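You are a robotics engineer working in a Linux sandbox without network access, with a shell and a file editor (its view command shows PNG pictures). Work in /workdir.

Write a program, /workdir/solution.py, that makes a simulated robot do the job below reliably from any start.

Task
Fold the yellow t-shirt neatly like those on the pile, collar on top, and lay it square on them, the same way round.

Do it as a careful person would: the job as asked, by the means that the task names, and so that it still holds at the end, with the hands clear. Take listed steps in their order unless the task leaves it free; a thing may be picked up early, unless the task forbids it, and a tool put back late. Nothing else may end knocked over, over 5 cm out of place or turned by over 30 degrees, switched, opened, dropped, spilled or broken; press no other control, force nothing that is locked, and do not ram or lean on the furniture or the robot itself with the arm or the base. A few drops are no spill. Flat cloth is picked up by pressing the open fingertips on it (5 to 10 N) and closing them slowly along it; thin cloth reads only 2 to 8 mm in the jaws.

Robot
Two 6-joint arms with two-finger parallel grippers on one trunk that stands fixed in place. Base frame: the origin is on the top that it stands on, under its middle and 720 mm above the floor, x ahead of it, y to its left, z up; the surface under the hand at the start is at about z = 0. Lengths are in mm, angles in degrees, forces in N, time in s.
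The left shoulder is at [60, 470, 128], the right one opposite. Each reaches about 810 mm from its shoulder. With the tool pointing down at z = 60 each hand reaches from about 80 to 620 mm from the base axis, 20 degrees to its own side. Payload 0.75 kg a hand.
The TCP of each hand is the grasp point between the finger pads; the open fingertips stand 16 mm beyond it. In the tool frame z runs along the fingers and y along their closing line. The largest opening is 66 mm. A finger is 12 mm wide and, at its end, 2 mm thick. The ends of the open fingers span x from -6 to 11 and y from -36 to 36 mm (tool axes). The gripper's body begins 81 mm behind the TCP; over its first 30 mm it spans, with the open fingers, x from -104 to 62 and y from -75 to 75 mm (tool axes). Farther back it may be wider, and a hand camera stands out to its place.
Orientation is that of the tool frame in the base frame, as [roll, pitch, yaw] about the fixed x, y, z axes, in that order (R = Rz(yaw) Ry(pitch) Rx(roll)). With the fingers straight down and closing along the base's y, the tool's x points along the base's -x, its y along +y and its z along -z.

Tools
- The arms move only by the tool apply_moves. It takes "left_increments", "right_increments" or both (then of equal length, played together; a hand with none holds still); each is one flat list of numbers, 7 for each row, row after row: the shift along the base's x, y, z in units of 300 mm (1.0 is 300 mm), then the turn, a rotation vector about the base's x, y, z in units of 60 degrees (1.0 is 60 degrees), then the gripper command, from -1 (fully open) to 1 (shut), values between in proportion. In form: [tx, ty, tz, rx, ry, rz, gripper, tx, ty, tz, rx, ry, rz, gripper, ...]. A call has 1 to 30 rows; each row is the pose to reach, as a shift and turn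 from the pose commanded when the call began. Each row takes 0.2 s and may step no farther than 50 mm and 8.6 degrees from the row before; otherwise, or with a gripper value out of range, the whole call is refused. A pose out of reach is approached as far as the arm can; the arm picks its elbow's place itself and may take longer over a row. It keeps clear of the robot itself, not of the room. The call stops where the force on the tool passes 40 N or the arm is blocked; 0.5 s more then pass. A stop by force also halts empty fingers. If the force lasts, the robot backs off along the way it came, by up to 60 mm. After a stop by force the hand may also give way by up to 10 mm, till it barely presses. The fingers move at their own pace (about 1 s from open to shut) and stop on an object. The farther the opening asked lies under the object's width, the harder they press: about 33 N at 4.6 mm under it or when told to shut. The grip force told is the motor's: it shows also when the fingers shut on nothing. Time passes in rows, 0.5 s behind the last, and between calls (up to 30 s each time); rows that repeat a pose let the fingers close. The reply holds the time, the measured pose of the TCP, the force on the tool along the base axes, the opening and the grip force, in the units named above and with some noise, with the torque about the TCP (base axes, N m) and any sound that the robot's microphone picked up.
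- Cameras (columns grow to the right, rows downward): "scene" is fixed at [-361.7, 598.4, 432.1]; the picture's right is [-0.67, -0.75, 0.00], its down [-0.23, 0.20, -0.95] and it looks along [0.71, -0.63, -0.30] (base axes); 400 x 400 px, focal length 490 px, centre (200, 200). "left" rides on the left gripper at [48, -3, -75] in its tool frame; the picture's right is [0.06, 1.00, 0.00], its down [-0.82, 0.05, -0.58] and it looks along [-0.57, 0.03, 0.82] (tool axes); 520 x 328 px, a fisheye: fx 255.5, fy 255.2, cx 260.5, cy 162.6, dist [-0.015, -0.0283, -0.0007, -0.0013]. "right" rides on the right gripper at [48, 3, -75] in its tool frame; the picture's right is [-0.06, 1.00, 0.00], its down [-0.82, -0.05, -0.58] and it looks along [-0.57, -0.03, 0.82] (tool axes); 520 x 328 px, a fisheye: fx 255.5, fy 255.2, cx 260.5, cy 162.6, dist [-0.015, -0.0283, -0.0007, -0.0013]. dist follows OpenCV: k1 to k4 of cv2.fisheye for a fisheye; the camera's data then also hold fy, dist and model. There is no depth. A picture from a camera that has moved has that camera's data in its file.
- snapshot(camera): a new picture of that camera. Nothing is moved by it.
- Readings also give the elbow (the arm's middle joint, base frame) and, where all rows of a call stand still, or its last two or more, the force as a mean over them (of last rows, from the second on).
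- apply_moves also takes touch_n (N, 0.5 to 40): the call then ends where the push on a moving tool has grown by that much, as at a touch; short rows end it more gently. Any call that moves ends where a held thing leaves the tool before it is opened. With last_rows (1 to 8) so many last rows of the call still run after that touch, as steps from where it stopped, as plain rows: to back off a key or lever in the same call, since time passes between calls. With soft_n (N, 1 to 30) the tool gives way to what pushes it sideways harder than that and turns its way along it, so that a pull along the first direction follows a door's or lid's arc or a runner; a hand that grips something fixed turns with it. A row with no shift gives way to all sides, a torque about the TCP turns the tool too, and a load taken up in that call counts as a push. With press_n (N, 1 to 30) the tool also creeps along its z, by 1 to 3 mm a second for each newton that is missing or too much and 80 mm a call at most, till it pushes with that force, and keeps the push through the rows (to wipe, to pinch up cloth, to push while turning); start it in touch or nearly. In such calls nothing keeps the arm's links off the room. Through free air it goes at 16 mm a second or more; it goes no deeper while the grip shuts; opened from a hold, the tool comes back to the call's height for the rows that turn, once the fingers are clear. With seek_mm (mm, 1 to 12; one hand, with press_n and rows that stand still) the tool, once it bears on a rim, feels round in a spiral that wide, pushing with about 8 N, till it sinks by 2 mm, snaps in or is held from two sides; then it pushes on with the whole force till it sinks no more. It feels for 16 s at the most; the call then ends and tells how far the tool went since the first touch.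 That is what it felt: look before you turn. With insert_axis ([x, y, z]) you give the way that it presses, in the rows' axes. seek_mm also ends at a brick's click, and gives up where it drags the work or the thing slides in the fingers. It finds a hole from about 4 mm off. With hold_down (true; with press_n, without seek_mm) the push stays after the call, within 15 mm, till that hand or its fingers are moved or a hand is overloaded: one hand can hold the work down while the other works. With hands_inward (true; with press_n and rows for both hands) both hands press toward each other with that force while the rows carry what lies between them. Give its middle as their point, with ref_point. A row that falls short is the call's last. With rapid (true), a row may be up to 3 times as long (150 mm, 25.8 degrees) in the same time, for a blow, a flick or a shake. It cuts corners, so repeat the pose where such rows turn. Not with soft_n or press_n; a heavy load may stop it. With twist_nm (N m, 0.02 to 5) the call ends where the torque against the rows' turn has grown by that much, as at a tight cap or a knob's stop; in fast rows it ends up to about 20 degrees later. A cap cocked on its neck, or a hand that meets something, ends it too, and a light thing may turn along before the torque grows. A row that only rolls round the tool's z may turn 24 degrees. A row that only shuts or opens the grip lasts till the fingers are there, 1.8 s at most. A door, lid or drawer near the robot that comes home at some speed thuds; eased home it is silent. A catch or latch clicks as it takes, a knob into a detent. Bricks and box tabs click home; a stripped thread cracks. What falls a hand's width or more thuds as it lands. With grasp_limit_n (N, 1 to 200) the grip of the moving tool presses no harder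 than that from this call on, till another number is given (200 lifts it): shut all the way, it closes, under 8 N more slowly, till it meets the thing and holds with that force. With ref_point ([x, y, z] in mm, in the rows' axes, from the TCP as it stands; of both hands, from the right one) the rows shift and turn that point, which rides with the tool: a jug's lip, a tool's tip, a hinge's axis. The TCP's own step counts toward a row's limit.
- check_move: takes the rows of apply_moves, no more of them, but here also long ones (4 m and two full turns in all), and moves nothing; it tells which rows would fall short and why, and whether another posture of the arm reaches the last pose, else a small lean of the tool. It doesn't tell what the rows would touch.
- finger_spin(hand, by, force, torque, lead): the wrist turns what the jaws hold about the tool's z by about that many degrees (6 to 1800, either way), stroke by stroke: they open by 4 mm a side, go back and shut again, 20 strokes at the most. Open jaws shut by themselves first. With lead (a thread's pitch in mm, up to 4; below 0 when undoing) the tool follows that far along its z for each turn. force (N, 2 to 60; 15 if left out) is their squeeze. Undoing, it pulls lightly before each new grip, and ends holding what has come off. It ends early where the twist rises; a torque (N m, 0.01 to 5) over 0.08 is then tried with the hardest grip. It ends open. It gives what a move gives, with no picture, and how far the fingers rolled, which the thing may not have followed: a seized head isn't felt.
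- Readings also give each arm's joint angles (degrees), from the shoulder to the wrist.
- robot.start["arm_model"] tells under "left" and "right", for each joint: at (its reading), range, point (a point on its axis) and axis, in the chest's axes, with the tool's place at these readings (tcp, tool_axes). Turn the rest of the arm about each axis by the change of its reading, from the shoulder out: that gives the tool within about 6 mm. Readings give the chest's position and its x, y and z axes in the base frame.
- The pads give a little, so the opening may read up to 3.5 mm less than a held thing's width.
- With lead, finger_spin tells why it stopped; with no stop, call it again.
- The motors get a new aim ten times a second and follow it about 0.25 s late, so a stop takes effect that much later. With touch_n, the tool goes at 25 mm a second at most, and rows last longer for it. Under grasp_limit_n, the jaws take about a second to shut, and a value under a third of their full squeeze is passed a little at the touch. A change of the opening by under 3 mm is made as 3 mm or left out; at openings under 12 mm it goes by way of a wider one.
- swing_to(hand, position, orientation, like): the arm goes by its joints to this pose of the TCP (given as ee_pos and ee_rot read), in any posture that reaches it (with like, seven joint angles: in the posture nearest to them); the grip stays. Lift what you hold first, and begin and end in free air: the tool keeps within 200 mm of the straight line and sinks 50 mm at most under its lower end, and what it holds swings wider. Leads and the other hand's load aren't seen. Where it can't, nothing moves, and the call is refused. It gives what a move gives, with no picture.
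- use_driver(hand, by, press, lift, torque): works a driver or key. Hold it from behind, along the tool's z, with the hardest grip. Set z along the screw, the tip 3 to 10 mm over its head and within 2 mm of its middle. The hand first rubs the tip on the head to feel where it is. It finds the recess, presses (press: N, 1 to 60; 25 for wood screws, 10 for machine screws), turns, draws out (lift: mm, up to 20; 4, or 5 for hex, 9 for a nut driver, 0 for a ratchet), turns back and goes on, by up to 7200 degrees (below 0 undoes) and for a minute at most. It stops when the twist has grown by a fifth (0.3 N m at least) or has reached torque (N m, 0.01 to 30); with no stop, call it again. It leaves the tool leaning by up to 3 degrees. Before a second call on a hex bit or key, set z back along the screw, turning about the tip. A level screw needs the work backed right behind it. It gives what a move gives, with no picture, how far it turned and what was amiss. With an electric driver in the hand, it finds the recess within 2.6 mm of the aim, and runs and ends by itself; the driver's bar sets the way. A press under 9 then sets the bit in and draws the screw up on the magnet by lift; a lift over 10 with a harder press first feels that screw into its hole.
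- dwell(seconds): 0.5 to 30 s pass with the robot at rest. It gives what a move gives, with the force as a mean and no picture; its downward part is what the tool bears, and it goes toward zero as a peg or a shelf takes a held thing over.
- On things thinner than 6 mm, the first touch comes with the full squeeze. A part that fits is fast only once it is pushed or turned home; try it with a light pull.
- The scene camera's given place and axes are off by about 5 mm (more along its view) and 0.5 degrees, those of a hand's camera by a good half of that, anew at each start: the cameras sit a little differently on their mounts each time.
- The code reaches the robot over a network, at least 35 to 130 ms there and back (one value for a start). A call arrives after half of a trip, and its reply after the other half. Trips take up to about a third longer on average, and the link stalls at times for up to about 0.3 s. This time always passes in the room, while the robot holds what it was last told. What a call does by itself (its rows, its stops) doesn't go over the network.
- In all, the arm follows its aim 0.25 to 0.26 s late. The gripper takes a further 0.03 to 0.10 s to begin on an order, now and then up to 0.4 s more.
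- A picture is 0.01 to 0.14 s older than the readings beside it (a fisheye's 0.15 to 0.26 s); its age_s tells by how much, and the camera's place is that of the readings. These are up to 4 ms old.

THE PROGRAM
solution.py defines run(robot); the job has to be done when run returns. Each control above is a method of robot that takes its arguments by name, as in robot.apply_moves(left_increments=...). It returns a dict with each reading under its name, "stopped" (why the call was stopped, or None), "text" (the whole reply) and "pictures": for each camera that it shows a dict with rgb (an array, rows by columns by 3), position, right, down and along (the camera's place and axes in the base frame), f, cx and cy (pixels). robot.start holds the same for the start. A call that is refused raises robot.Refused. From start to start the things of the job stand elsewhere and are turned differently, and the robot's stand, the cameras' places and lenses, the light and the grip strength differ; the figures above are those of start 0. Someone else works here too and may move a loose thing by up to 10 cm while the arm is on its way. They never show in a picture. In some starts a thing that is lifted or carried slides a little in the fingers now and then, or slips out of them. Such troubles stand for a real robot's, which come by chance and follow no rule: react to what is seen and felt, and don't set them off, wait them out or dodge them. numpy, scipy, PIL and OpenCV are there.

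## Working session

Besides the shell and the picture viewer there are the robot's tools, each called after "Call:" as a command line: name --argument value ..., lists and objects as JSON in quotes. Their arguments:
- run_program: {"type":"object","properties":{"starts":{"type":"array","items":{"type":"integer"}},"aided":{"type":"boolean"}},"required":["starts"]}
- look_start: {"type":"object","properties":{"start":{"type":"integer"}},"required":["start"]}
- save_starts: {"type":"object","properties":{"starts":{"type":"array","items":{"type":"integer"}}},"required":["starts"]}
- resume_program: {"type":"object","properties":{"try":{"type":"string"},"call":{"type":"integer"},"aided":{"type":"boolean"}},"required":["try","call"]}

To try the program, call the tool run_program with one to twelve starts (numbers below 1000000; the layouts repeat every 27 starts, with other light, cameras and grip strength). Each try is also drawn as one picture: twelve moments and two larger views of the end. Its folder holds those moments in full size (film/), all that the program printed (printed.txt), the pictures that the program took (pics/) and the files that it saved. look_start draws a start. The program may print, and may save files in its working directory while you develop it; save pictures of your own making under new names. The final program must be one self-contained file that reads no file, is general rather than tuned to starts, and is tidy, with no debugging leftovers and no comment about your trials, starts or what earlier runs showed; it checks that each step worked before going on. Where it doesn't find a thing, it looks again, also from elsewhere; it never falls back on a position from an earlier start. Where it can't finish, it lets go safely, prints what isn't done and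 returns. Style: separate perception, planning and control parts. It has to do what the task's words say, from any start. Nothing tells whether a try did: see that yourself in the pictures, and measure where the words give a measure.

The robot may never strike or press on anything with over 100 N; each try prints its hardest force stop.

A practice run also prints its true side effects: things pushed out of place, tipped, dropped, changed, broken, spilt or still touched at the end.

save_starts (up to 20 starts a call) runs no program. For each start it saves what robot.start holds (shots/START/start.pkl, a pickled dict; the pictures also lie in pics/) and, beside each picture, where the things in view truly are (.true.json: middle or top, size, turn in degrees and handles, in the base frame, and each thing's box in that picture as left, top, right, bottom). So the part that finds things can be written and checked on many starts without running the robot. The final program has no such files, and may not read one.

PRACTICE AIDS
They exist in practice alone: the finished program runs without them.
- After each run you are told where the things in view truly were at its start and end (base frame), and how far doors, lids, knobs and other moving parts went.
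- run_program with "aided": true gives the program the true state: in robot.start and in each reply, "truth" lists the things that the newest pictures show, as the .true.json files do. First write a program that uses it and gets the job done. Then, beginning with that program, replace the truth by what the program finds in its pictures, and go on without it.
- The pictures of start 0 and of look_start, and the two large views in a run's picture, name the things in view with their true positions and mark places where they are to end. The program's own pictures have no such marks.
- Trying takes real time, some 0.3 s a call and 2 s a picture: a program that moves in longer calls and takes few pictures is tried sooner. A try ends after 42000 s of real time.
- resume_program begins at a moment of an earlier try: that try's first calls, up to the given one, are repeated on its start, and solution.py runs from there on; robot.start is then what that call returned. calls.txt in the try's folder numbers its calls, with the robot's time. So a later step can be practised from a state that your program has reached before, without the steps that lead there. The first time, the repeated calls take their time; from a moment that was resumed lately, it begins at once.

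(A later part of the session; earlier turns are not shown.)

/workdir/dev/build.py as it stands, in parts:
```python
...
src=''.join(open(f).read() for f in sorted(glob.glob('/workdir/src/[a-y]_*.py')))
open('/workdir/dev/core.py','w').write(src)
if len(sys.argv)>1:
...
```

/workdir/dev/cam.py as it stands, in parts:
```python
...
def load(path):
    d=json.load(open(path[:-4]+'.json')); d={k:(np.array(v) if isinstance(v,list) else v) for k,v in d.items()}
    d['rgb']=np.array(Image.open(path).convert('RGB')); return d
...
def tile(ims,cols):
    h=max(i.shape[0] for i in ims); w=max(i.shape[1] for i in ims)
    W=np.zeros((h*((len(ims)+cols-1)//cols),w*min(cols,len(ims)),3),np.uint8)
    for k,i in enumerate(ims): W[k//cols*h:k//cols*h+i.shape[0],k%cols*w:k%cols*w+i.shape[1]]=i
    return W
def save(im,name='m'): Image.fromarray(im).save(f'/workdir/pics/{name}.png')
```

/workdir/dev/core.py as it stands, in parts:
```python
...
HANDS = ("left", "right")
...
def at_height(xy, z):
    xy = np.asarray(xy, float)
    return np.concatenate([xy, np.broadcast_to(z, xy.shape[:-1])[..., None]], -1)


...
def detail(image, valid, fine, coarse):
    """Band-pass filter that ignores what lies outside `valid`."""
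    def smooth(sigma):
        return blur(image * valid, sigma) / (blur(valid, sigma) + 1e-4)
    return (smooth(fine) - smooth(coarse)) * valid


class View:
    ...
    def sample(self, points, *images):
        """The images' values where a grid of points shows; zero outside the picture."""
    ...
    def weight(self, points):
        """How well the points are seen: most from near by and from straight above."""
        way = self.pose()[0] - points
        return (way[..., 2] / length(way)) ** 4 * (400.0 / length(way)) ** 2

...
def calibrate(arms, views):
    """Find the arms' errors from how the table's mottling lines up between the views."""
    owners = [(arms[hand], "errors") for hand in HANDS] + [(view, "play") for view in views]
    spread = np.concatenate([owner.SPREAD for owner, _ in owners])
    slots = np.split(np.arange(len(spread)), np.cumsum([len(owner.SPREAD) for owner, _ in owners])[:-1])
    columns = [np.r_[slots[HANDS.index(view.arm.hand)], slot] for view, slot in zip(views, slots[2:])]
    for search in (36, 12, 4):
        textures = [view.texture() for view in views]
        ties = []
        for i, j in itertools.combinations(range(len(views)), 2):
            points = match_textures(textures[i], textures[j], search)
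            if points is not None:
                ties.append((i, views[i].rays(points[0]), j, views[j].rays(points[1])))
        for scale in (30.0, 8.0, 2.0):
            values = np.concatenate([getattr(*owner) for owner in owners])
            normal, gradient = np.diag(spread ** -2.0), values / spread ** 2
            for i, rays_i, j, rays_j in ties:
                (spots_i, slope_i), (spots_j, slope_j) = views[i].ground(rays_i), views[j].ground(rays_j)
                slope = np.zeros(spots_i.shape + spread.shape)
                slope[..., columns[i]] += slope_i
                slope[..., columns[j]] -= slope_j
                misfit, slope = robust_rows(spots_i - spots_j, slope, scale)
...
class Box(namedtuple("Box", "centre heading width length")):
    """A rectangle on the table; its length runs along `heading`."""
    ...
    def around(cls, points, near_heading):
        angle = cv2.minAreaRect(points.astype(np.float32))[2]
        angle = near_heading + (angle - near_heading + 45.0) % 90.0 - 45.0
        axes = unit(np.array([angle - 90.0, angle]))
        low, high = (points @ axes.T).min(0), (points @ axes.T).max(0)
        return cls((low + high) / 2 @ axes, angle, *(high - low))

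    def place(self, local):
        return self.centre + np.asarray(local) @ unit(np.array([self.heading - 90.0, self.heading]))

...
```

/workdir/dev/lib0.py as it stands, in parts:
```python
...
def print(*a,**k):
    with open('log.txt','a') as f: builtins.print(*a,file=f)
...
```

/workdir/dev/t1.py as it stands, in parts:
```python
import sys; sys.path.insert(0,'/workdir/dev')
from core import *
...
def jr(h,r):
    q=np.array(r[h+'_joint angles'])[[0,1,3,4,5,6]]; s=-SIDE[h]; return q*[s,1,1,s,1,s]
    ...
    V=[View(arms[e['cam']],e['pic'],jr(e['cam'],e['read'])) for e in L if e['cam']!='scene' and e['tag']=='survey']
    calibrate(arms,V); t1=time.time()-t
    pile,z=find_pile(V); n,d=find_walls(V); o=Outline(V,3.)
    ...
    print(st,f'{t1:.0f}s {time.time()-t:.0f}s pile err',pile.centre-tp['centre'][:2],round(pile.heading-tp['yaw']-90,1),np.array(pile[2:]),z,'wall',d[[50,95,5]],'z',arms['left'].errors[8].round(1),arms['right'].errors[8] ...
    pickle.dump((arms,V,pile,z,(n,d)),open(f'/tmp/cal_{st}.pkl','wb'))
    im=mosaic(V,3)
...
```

View /workdir/pics/a.png

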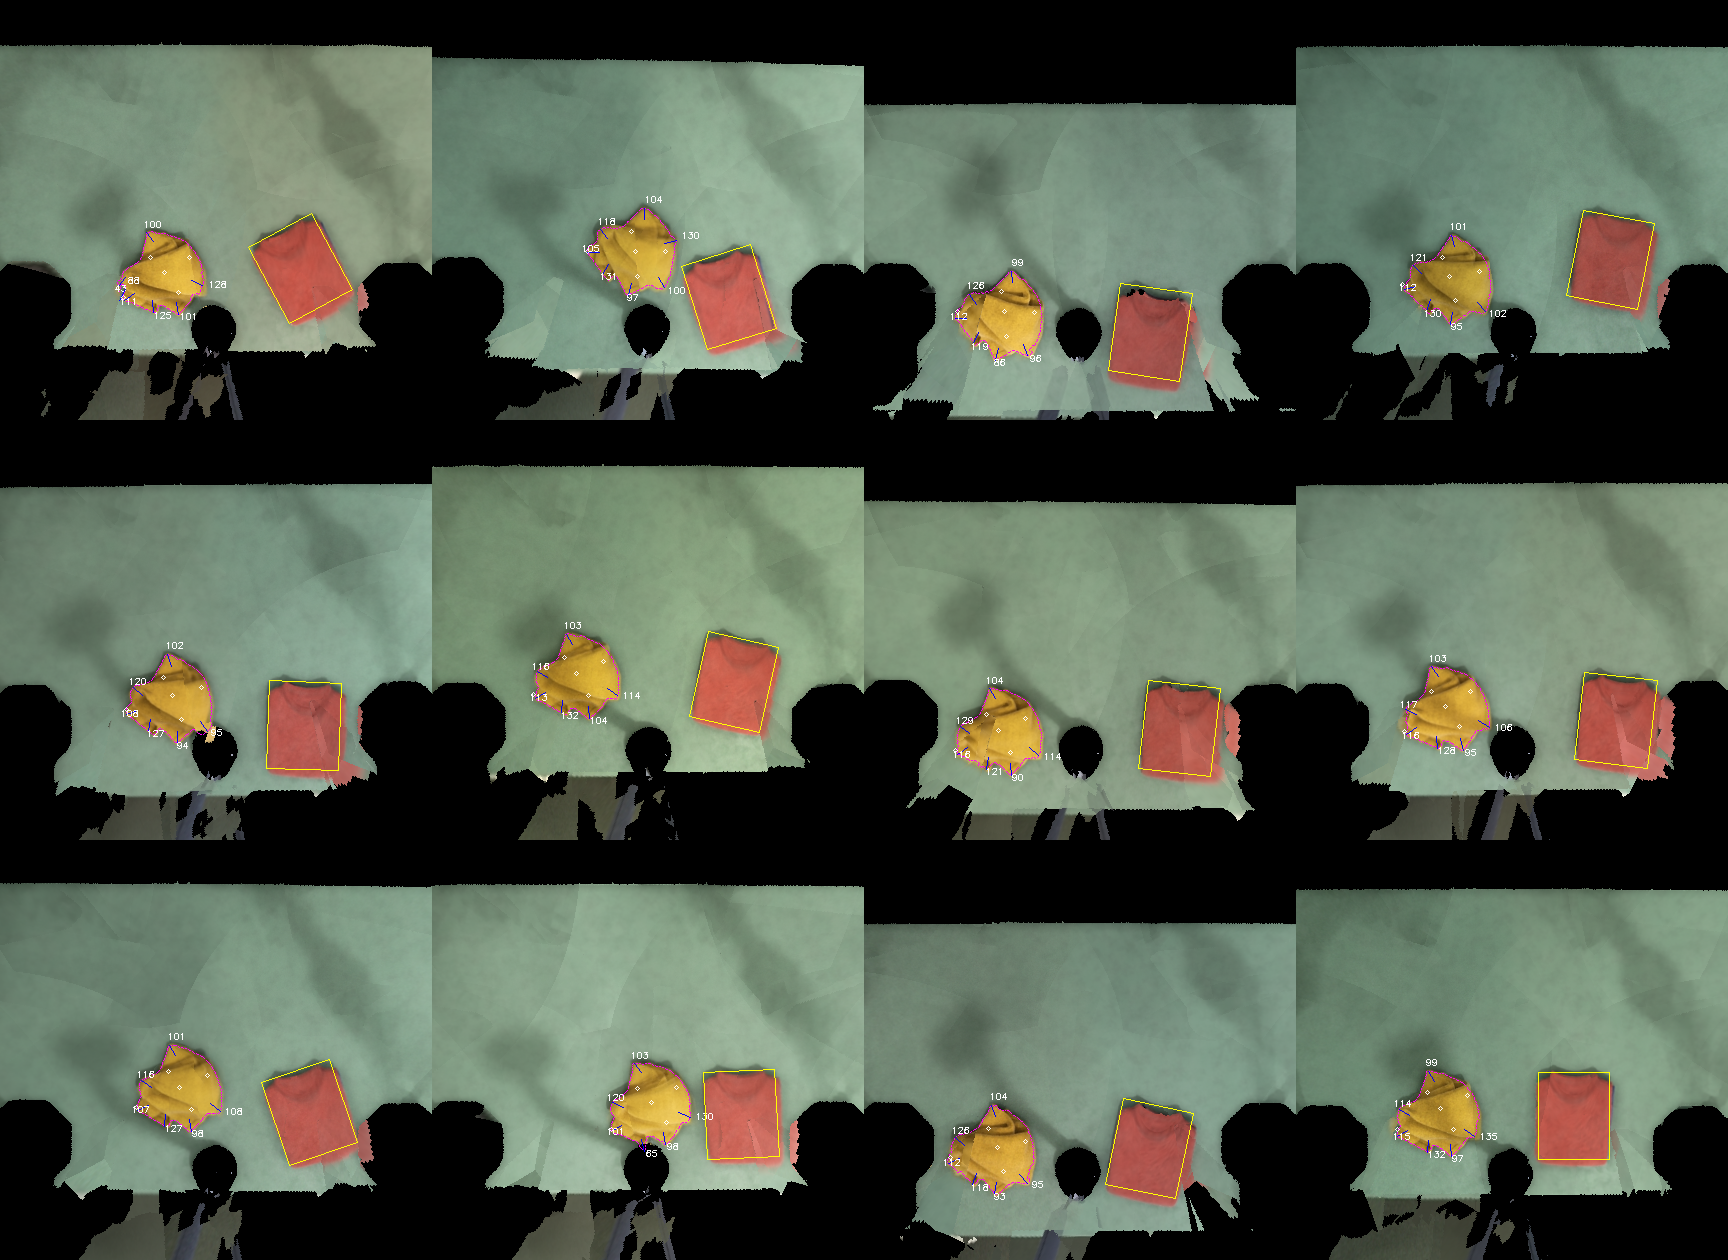

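```bash
cd /workdir; cat > /tmp/t.py <<'E'
import sys; sys.path.insert(0,'/workdir/dev')
from t1 import *
import core
L=pickle.load(open('runs/016_start10/log.pkl','rb'))
for rounds in ((36,12,4),(36,24,12,4,4),(50,24,12,4)):
    src=open('dev/core.py').read().replace('(36, 12, 4)',str(rounds)).replace("        for scale in (30.0","        print(search,len(ties),sum(views[i].arm!=views[j].arm for i,_,j,_ in ties),np.bincount([t[0] for t in ties]+[t[2] for t in ties],minlength=16),arms['left'].errors[:6],arms['right'].errors[:6])\n        for scale in (30.0")
    g={}; exec(src,g)
    arms={h:g['Arm'](h) for h in HANDS}
    V=[g['View'](arms[e['cam']],e['pic'],jr(e['cam'],e['read'])) for e in L if e['cam']!='scene' and e['tag']=='survey']
    g['calibrate'](arms,V); print(np.array([v.play[5] for v in V]),arms['left'].errors,arms['right'].errors)
ims=[]
for st in (0,10,14,17,21,22,3,5):
    arms,V,pile,z,w=pickle.load(open(f'/tmp/cal_{st}.pkl','rb'))
    b=Box.around(pile.place(np.array([[1,1],[1,-1],[-1,-1],[-1,1]])*[pile.width/2,pile.length/2]),0)
    loc=np.stack(np.meshgrid(np.arange(-120,120,1.),np.arange(140,-140,-1.)),-1); P=at_height(b.place(loc),40.)
    acc=0;tot=0
    for v in V:
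        br,o,c=v.sample(P,v.brightness,v.open,v.coloured); ok=((o>.99)&(c>.99)).astype(np.float32); d=detail(br,ok,1.5,8); w=v.weight(P)**2*ok; acc=acc+d*w; tot=tot+w
    ims.append(np.dstack([np.clip(128+1000*acc/(tot+1e-6),0,255).astype(np.uint8)]*3))
save(tile(ims,4),'a')
E
python3 /tmp/t.py
```

```text
36 84 34 [10 14 15 14 11 10 10  7 10  9  9  3 11  8 14 13] [0. 0. 0. 0. 0. 0.] [0. 0. 0. 0. 0. 0.]
12 94 42 [14 15 14 15 11 11 11  9 11 11  9  4 14 12 14 13] [-0.3  0.3  0.1 -1.5 -4.   1. ] [-0.4  0.1 -0.1 -0.9 -0.3 -3. ]
4 94 42 [14 15 14 15 11 11 11  9 11 10 10  4 13 12 14 14] [-0.3  0.1  0.  -1.4 -3.9  1.1] [-0.4 -0.1 -0.1 -0.9 -0.4 -3.1]
[  3.3   0.  -20.9  -0.4   2.2   0.1   2.8  -0.2   1.7   0.1   3.    1.    2.2  -1.1   3.    0.4] [-0.3  0.1 -0.  -1.4 -3.9  1.1 -0.4  0.2 -3.8 -0.2 -0.4 -0.  -1.2  4.5 -1.7] [-0.5 -0.1 -0.2 -1.  -0.3 -3.1  0.4 -0.2 -0.1  0.1  0.  -0.1  0.3  2.6  0.2]
36 84 34 [10 14 15 14 11 10 10  7 10  9  9  3 11  8 14 13] [0. 0. 0. 0. 0. 0.] [0. 0. 0. 0. 0. 0.]
24 94 42 [14 15 14 15 11 11 11  9 11 11  9  4 14 12 14 13] [-0.3  0.3  0.1 -1.5 -4.   1. ] [-0.4  0.1 -0.1 -0.9 -0.3 -3. ]
12 95 43 [14 15 14 15 11 11 11  9 11 11 10  4 14 12 14 14] [-0.3  0.1  0.  -1.4 -3.9  1.1] [-0.4 -0.1 -0.1 -0.9 -0.4 -3.1]
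4 95 43 [14 15 14 15 11 11 11  9 11 11 10  4 14 12 14 14] [-0.3  0.1 -0.  -1.4 -3.9  1.1] [-0.5 -0.1 -0.1 -0.9 -0.3 -3.1]
4 94 42 [14 15 14 15 11 11 11  9 10 11 10  4 14 11 14 14] [-0.3  0.1 -0.  -1.4 -3.9  1.1] [-0.5 -0.1 -0.1 -0.9 -0.4 -3.1]
[  3.3  -0.  -20.9  -0.5   2.1   0.2   2.9  -0.1   1.7   0.1   3.    1.    2.3  -1.1   3.    0.4] [-0.3  0.1 -0.  -1.4 -3.9  1.1 -0.4  0.2 -3.8 -0.2 -0.4 -0.  -1.2  4.6 -1.7] [-0.5 -0.1 -0.2 -0.9 -0.3 -3.1  0.4 -0.2 -0.1  0.1  0.  -0.1  0.3  2.6  0.2]
50 80 33 [10 14 15 14 10  8 10  8 10  8  8  1 11  7 13 13] [0. 0. 0. 0. 0. 0.] [0. 0. 0. 0. 0. 0.]
24 94 42 [14 15 14 15 11 11 11  9 10 11 10  4 14 11 14 14] [-0.3  0.4  0.1 -1.5 -3.9  1.1] [-0.5  0.1 -0.1 -0.9 -0.4 -3. ]
12 95 43 [14 15 14 15 11 11 11  9 11 11 10  4 14 12 14 14] [-0.3  0.1 -0.  -1.4 -3.9  1.1] [-0.4 -0.1 -0.1 -1.  -0.3 -3.1]
4 94 42 [14 15 14 15 11 11 11  9 10 11 10  4 14 11 14 14] [-0.3  0.1 -0.  -1.4 -3.9  1.1] [-0.5 -0.1 -0.1 -0.9 -0.4 -3.1]
[  3.3  -0.1 -20.9  -0.5   2.2   0.2   2.9  -0.1   1.7   0.1   3.    1.    2.3  -1.    3.    0.4] [-0.3  0.1 -0.  -1.4 -3.9  1.1 -0.4  0.1 -3.7 -0.2 -0.4 -0.  -1.2  4.5 -1.7] [-0.5 -0.1 -0.1 -0.9 -0.3 -3.1  0.4 -0.1 -0.   0.1  0.  -0.1  0.3  2.6  0.2]
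```

View /workdir/pics/a.png

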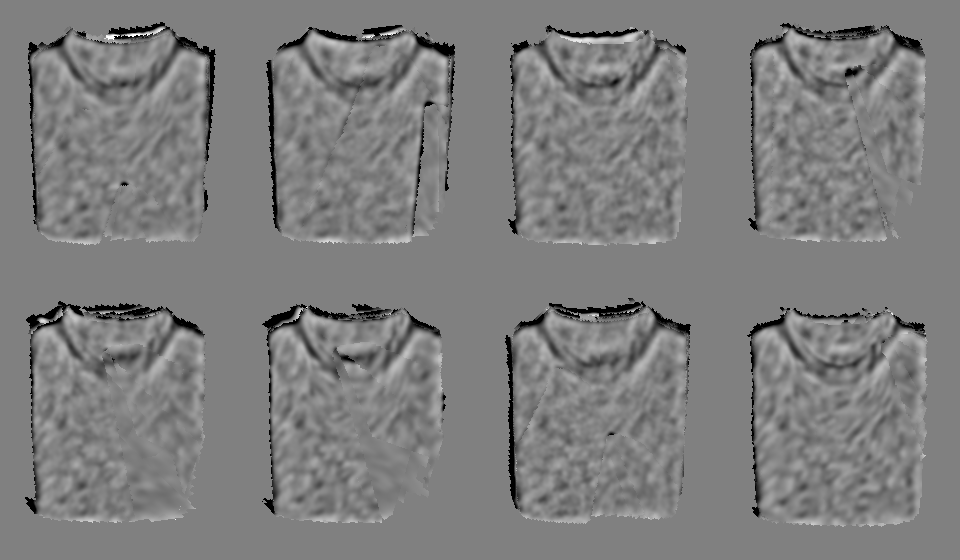

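```bash
cd /workdir; cat > /tmp/t.py <<'E'
import sys; sys.path.insert(0,'/workdir/dev')
from t1 import *
for st in (10,6,0):
    arms,V,pile,z,w=pickle.load(open(f'/tmp/cal_{st}.pkl','rb'))
    for v in V[:7:2]: print(st,v.arm.hand,v.mount_place,v.play,v.joints,v.picture['age_s'])
M=pickle.load(open('runs/016_start10/mv.pkl','rb'))
for m in M[:4]: print({h:(len(L),L[-1][0],np.array(m['read'][h+'_ee_pos']),np.array(m['read'][h+'_wrist_force'])) for h,L in m['cmd'].items()},m['read']['time_s'],m['read']['stopped'])
arms,V,pile,z,w=pickle.load(open(f'/tmp/cal_10.pkl','rb'))
save(tile([V[i].picture['rgb'] for i in (0,2,4)],3),'a')
E
python3 /tmp/t.py; cat runs/016_start10/printed.txt | head; cat runs/016_start10/log.txt | grep -v "^\[" | head -5
```

```text
10 left [ 47.6  -2.6 -92. ] [-0.8 -0.6  0.  -0.4  1.1  3.3] [ -37.1   21.8   18.9    1.   114.  -159.6] 0.198
10 left [ 46.6  -2.6 -90.2] [  1.7   1.8  -0.1  -1.9  -0.2 -20.9] [ -40.4   11.6   49.6    1.    80.3 -150.6] 0.197
10 left [ 47.4  -2.8 -92. ] [-0.5 -0.3 -0.1  0.3 -0.   2.2] [ -54.9   11.3   41.8    0.9  109.9 -159.6] 0.217
10 left [ 47.5  -2.5 -91.6] [-0.3 -0.1 -0.1  1.7 -1.   2.8] [ -62.2  -14.4   89.3    1.    92.4 -151. ] 0.199
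6 left [ 48.   -3.2 -91.7] [ 0.1  0.3 -0.2 -0.3  1.  -4.9] [ -36.9   20.4   21.4    0.6  112.9 -159.7] 0.219
6 left [ 47.6  -3.3 -90.1] [-0.4 -0.6 -0.  -1.8  0.2  3.5] [ -40.1   12.1   48.2    0.6   80.6 -150.8] 0.218
6 left [ 47.6  -3.1 -91.4] [ 0.1  0.  -0.   0.8  0.3 -0.7] [ -54.9   11.    42.6    0.5  109.4 -159.8] 0.217
6 left [ 47.7  -3.  -90.7] [-0.  -0.2 -0.   1.5 -0.9  0.6] [ -61.6  -14.7   90.3    0.7   91.5 -150.2] 0.225
0 left [ 47.1  -3.  -91.4] [-0.  -0.   0.1 -1.5  0.1 -2. ] [ -37.    17.8   26.3    0.8  110.  -159.7] 0.235
0 left [ 47.6  -3.1 -91.7] [-0.2 -0.1  0.1 -0.7  1.5 -1.4] [ -40.7   11.2   50.1    1.1   79.4 -151.1] 0.249
0 left [ 47.4  -2.7 -91.5] [-0.1  0.   0.   1.1  0.2 -0.6] [ -55.    10.5   43.9    0.8  108.4 -159.6] 0.238
0 left [ 47.4  -2.9 -91.4] [-0.  -0.4 -0.2  0.6 -0.6 -0.8] [ -62.1  -15.4   91.     0.7   90.9 -150.9] 0.218
{'left': (18, array([414.1, 204.4, 434.2]), array([418.8, 202.4, 431.5]), array([ 2.9, -1.5,  3.4])), 'right': (18, array([ 412.9, -136.7,  432.7]), array([ 417.1, -135.9,  430. ]), array([-4.9, -5.4, -6.2]))} 4.5 None
{'left': (4, array([441.8, 146.9, 411.9]), array([447.4, 145.2, 398.5]), array([-1.3,  0.4, -1.3])), 'right': (4, array([ 442. , -127.2,  411.9]), array([ 446.7, -119.8,  400.9]), array([2.7, 3.9, 1.8]))} 6.2 None
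{'left': (5, array([296.8, 134.5, 405. ]), array([301.4, 131.9, 400.2]), array([-0.5,  2.3, -4.2])), 'right': (5, array([ 297.4, -173.2,  385.5]), array([ 303.9, -171. ,  381.7]), array([3.5, 3.5, 2.5]))} 8.1 None
{'left': (5, array([208. , 193.7, 315.5]), array([210.8, 191.4, 316.9]), array([ 1.3, -2.3,  3.6])), 'right': (5, array([ 217.8, -213.5,  315.5]), array([ 221.8, -212.9,  315.8]), array([1.7, 3.4, 2.5]))} 10.0 None
```

View /workdir/pics/a.png

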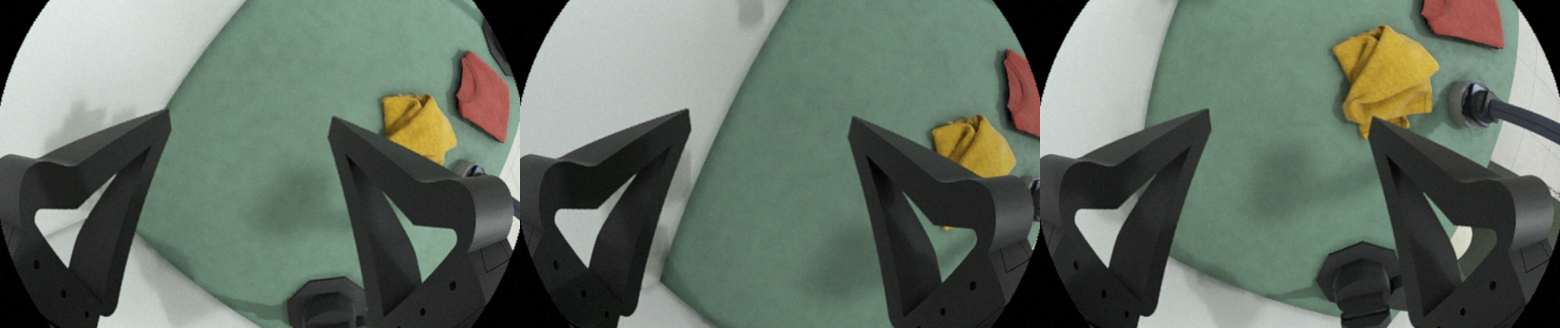

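```bash
cd /workdir; grep -h swing runs/*/log.txt runs/*/printed.txt 2>/dev/null | head -5; grep -h "swing" runs/*/calls.txt | head -3; cat runs/013_start13/log.txt | cut -c1-230 | head -40
```

```text
[1] swing t=2.4 real 4.3 None [357.5 -92.1 338. ] [ 77.5 107.9  38. ] [51.8, 40.8, 0.0, 2.5, 0.0, 126.8, 79.1] [ 50.8 -14.    0.   93.6  -0.   80.4  80. ]
1 2.4 s swing_to
[1] t=2.2 real 5  l p[155.1 281.1 109.5] e[-0.7  1.3  3.5] F[ 2.6 -2.2  0.3] w66.0 r p[ 395.1 -208.2  250. ] e[  1.4  -3.2 -13.9] F[ 1.2 -0.3 -2.7] w66.0
[2] t=3.4 real 25  l p[154.8 279.   29.3] e[-1.  -0.8  6.3] F[ 0.2 -0.3  1.2] w66.0
[3] t=9.6 real 329  l p[155.1 278.1  18.7] e[-0.4 -1.4 -6.2] F[-0.1 -0.5  6.6] w3.9
[4] t=13.9 real 256  l p[385.9 100.8 527.9] e[-4.3 -9.9 -8.9] F[-4.8  2.8 -5.4] w3.9
[5] hang1 scene {'own_corners': [[388, 32, 187], [350, 102, 36], [435, 64, 69], [390, 93, 525]], 'neck': [409, 149, 299], 'lies_open': 0.12, 'top_z': 537}
[6] t=16.6 real 135  l p[398.4 300.  334.2] e[ 4.  -2.8 -4.5] F[ 3.8 -1.6  1.7] w3.7
[7] tail scene {'own_corners': [[385, 179, 18], [367, 133, 2], [462, 114, 1], [403, 301, 324]], 'neck': [435, 316, 75], 'lies_open': 0.2, 'top_z': 332}
[8] tail right {'own_corners': [[385, 179, 18], [367, 133, 2], [462, 114, 1], [403, 302, 324]], 'neck': [433, 316, 75], 'lies_open': 0.2, 'top_z': 332}
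[9] t=19.7 real 113  r p[458.4 113.4  76.4] e[ 3.5 -5.4 -5.5] F[-6.7 -9.7  0.1] w66.0
[10] above right {'own_corners': [[385, 179, 18], [367, 133, 2], [462, 114, 1], [402, 302, 324]], 'neck': [434, 316, 75], 'lies_open': 0.2, 'top_z': 332}
[11] t=21.1 real 56  r p[457.1 116.2  22.6] e[ 2.2 -2.6  3.7] F[1.8 1.7 2.2] w66.0
[12] t=24.7 real 179  r p[456.1 129.3  18.7] e[ 0.6 11.3 -1.3] F[-6.5 -7.7  6.8] w5.3
[13] pinched right {'own_corners': [[386, 184, 17], [370, 133, 2], [456, 124, 9], [402, 302, 324]], 'neck': [434, 319, 75], 'lies_open': 0.18, 'top_z': 332}
gap 469.0
[14] t=29.3 real 236  l p[308.8 236.6 337.1] e[-1.2  2.1  1.1] F[-3.2  0.5 -4.5] w3.7 r p[ 312.1 -213.1  330.5] e[ 2.1 21.4 -5.5] F[3.8 6.8 3.7] w5.1
[15] hang scene {'own_corners': [[321, 91, 23], [308, -195, 50], [312, -224, 326], [308, 237, 323]], 'neck': [310, -8, 211], 'lies_open': 0.13, 'top_z': 351}
[16] t=32.8 real 184  l p[599.2 226.4  25.6] e[-10.2  -8.4  -2.4] F[-1.3 -2.2  0.9] w3.7 r p[ 602.8 -219.6   23.9] e[-6.6 15.2 -4.1] F[-2.7  2.1  2.5] w5.1
[17] t=34.4 real 88  l p[602.4 237.   22.1] e[-3.9  4.7 -5.2] F[ 2.9 -0.7  0.6] w29.7 r p[ 603.7 -218.4   21.1] e[-3.7 11.8 -5.7] F[8.3 3.1 1.1] w30.1
[18] t=35.8 real 54  l p[600.8 238.6  93.4] e[  0.2   1.2 -18.6] F[11.1 -5.3  1.3] w29.7 r p[ 603.5 -223.8   93.5] e[  1.9  -4.8 -17.4] F[ 0.5  0.  -2.3] w30.1
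[19] t=42.5 real 29  l p[472.1 178.8 406.8] e[11.7  1.8 -3.9] F[ 5.6 -3.1  5.2] w65.5 r p[ 470.7 -176.4  408.9] e[10.3  0.6 -1.8] F[4.1 2.7 2.9] w66.0
[20] U2 left {'own_corners': [[326, 99, 2], [345, -197, 2], [604, -237, 6], [631, 180, 6]], 'neck': [508, -39, 2], 'lies_open': 0.68, 'top_z': 34}
[21] U2 right {'own_corners': [[326, 99, 2], [345, -197, 2], [604, -237, 6], [631, 180, 6]], 'neck': [508, -39, 2], 'lies_open': 0.68, 'top_z': 34}
[22] U2 scene {'own_corners': [[326, 99, 2], [345, -197, 2], [604, -237, 6], [631, 180, 6]], 'neck': [508, -39, 2], 'lies_open': 0.68, 'top_z': 34}
```

```bash
cd /workdir; python3 - <<'E'
import pickle,numpy as np
np.set_printoptions(precision=0,suppress=True,linewidth=200)
for i in list(range(27))[::2]+[27,28,54]:
    s=pickle.load(open(f'shots/{i}/start.pkl','rb'))
    print(i,np.array(s['left_joint angles']),np.array(s['right_joint angles']),s['left_ee_pos'],s['right_ee_pos'],s['right_ee_rot'])
import glob
for r in sorted(glob.glob('runs/016_*')):
    M=pickle.load(open(r+'/mv.pkl','rb')); m=M[0]
    if len(m['cmd'])==1: print(r,np.array(m['read']['right_joint angles']),np.array(m['read']['right_ee_pos'])-m['cmd']['right'][-1][0],np.array(M[1]['read']['right_joint angles']),np.array(M[2]['read']['right_joint angles']))
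E
```

```text
0 [ 36. -14.   0.  81.  -0. 114.  35.] [ 64.  50.   0.  11.   0. 120.  64.] [271.8, 319.7, 349.8] [287.7, 3.9, 221.9] [-178.9, -0.6, -179.5]
2 [ 35. -16.   0.  82.   0. 114.  35.] [ 0. -4.  0. 99.  0. 86.  0.] [263.3, 325.8, 351.7] [394.8, -469.9, 202.3] [-180.0, -1.1, 179.9]
4 [ 37.  -6.   0.  75.   0. 112.  36.] [ 64.  38.   0.  33.   0. 110.  63.] [303.9, 288.6, 340.2] [287.2, -11.0, 223.0] [-178.8, -0.6, -179.5]
6 [  2. -12.   0.  99.  -0.  94.   2.] [ 0. -4.  0. 99. -0. 86. -0.] [352.6, 459.5, 247.9] [394.3, -469.8, 201.9] [-179.9, -1.1, -179.6]
8 [40.  4.  0. 82.  0. 95. 39.] [ 64.  39.   0.  33.   0. 110.  63.] [347.9, 231.7, 245.4] [286.5, -9.9, 222.8] [-178.8, -0.7, -179.5]
10 [10.  2.  0. 82. -0. 97. 10.] [ 0. -4.  0. 99. -0. 86.  0.] [421.0, 405.5, 253.6] [394.8, -469.7, 202.5] [-179.9, -1.1, 179.9]
12 [ 49.  -2.   0.  79.   0. 104.  49.] [ 56.  36.   0.  37.   0. 108.  55.] [280.2, 216.1, 300.1] [347.1, -52.5, 222.8] [-178.9, -0.8, -179.5]
14 [ -4. -16.   0. 103.   0.  94.  -4.] [ 0. -4.  0. 99. -0. 86.  0.] [330.2, 488.3, 249.4] [394.8, -469.5, 202.4] [-179.8, -1.1, 180.0]
16 [49.  2.  0. 81.  0. 98. 49.] [ 56.  43.   0.  24.   0. 114.  56.] [295.6, 195.6, 263.7] [349.0, -37.3, 222.3] [-178.8, -0.9, -179.5]
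18 [ 37.  -5.   0.  77.   0. 110.  37.] [ 55.  35.   0.  38.   0. 108.  55.] [309.7, 282.3, 327.9] [347.1, -54.4, 222.8] [-178.9, -0.9, -179.6]
20 [ 17. -19.   0.  88.   0. 112.  17.] [ 0. -4.  0. 99. -0. 86. -0.] [284.6, 401.6, 339.3] [394.6, -470.2, 202.1] [-179.9, -1.1, -179.6]
22 [ 10.  -7.   0.  81.   0. 107.  10.] [ 0. -4.  0. 99.  0. 86. -0.] [365.0, 417.2, 315.2] [394.8, -469.3, 202.3] [179.9, -1.0, -179.9]
24 [ 49.  -3.   0.  76.  -0. 108.  49.] [ 64.  39.   0.  31.   0. 111.  63.] [275.5, 223.3, 317.5] [286.7, -8.9, 222.8] [-178.7, -0.7, -179.5]
26 [ 18. -16.   0. 102.  -0.  95.  18.] [ 0. -4.  0. 99. -0. 86.  0.] [316.0, 384.9, 252.2] [394.7, -468.7, 202.1] [-179.9, -1.1, 180.0]
27 [ 26. -14.   0.  93.  -0. 103.  25.] [ 0. -4.  0. 99. -0. 86. -0.] [306.5, 352.5, 294.7] [395.0, -469.8, 202.3] [-179.9, -1.1, -179.7]
28 [ 36.  -9.   0.  75.   0. 115.  36.] [ 0. -4.  0. 99.  0. 86.  0.] [286.7, 306.0, 356.3] [394.5, -469.9, 202.1] [-180.0, -1.2, 179.8]
54 [ -2. -15.   0.  83.   0. 113.  -2.] [ 0. -4.  0. 99. -0. 86. -0.] [314.1, 478.4, 345.7] [394.8, -470.0, 202.2] [-179.9, -1.1, -179.7]
runs/016_start0 [ 64.  36.   0.  41.   0. 126.  64.] [ 0.  2. -4.] [ 44.  18.   0.  31.  -2.  95. 160.] [ 43.  15.   0.  43.  -2.  82. 151.]
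runs/016_start15 [ 64.  33.   0.  45.   0. 126.  64.] [ 1.  2. -3.] [ 44.  18.   0.  31.  -2.  96. 160.] [ 43.  15.   0.  43.  -2.  82. 151.]
```

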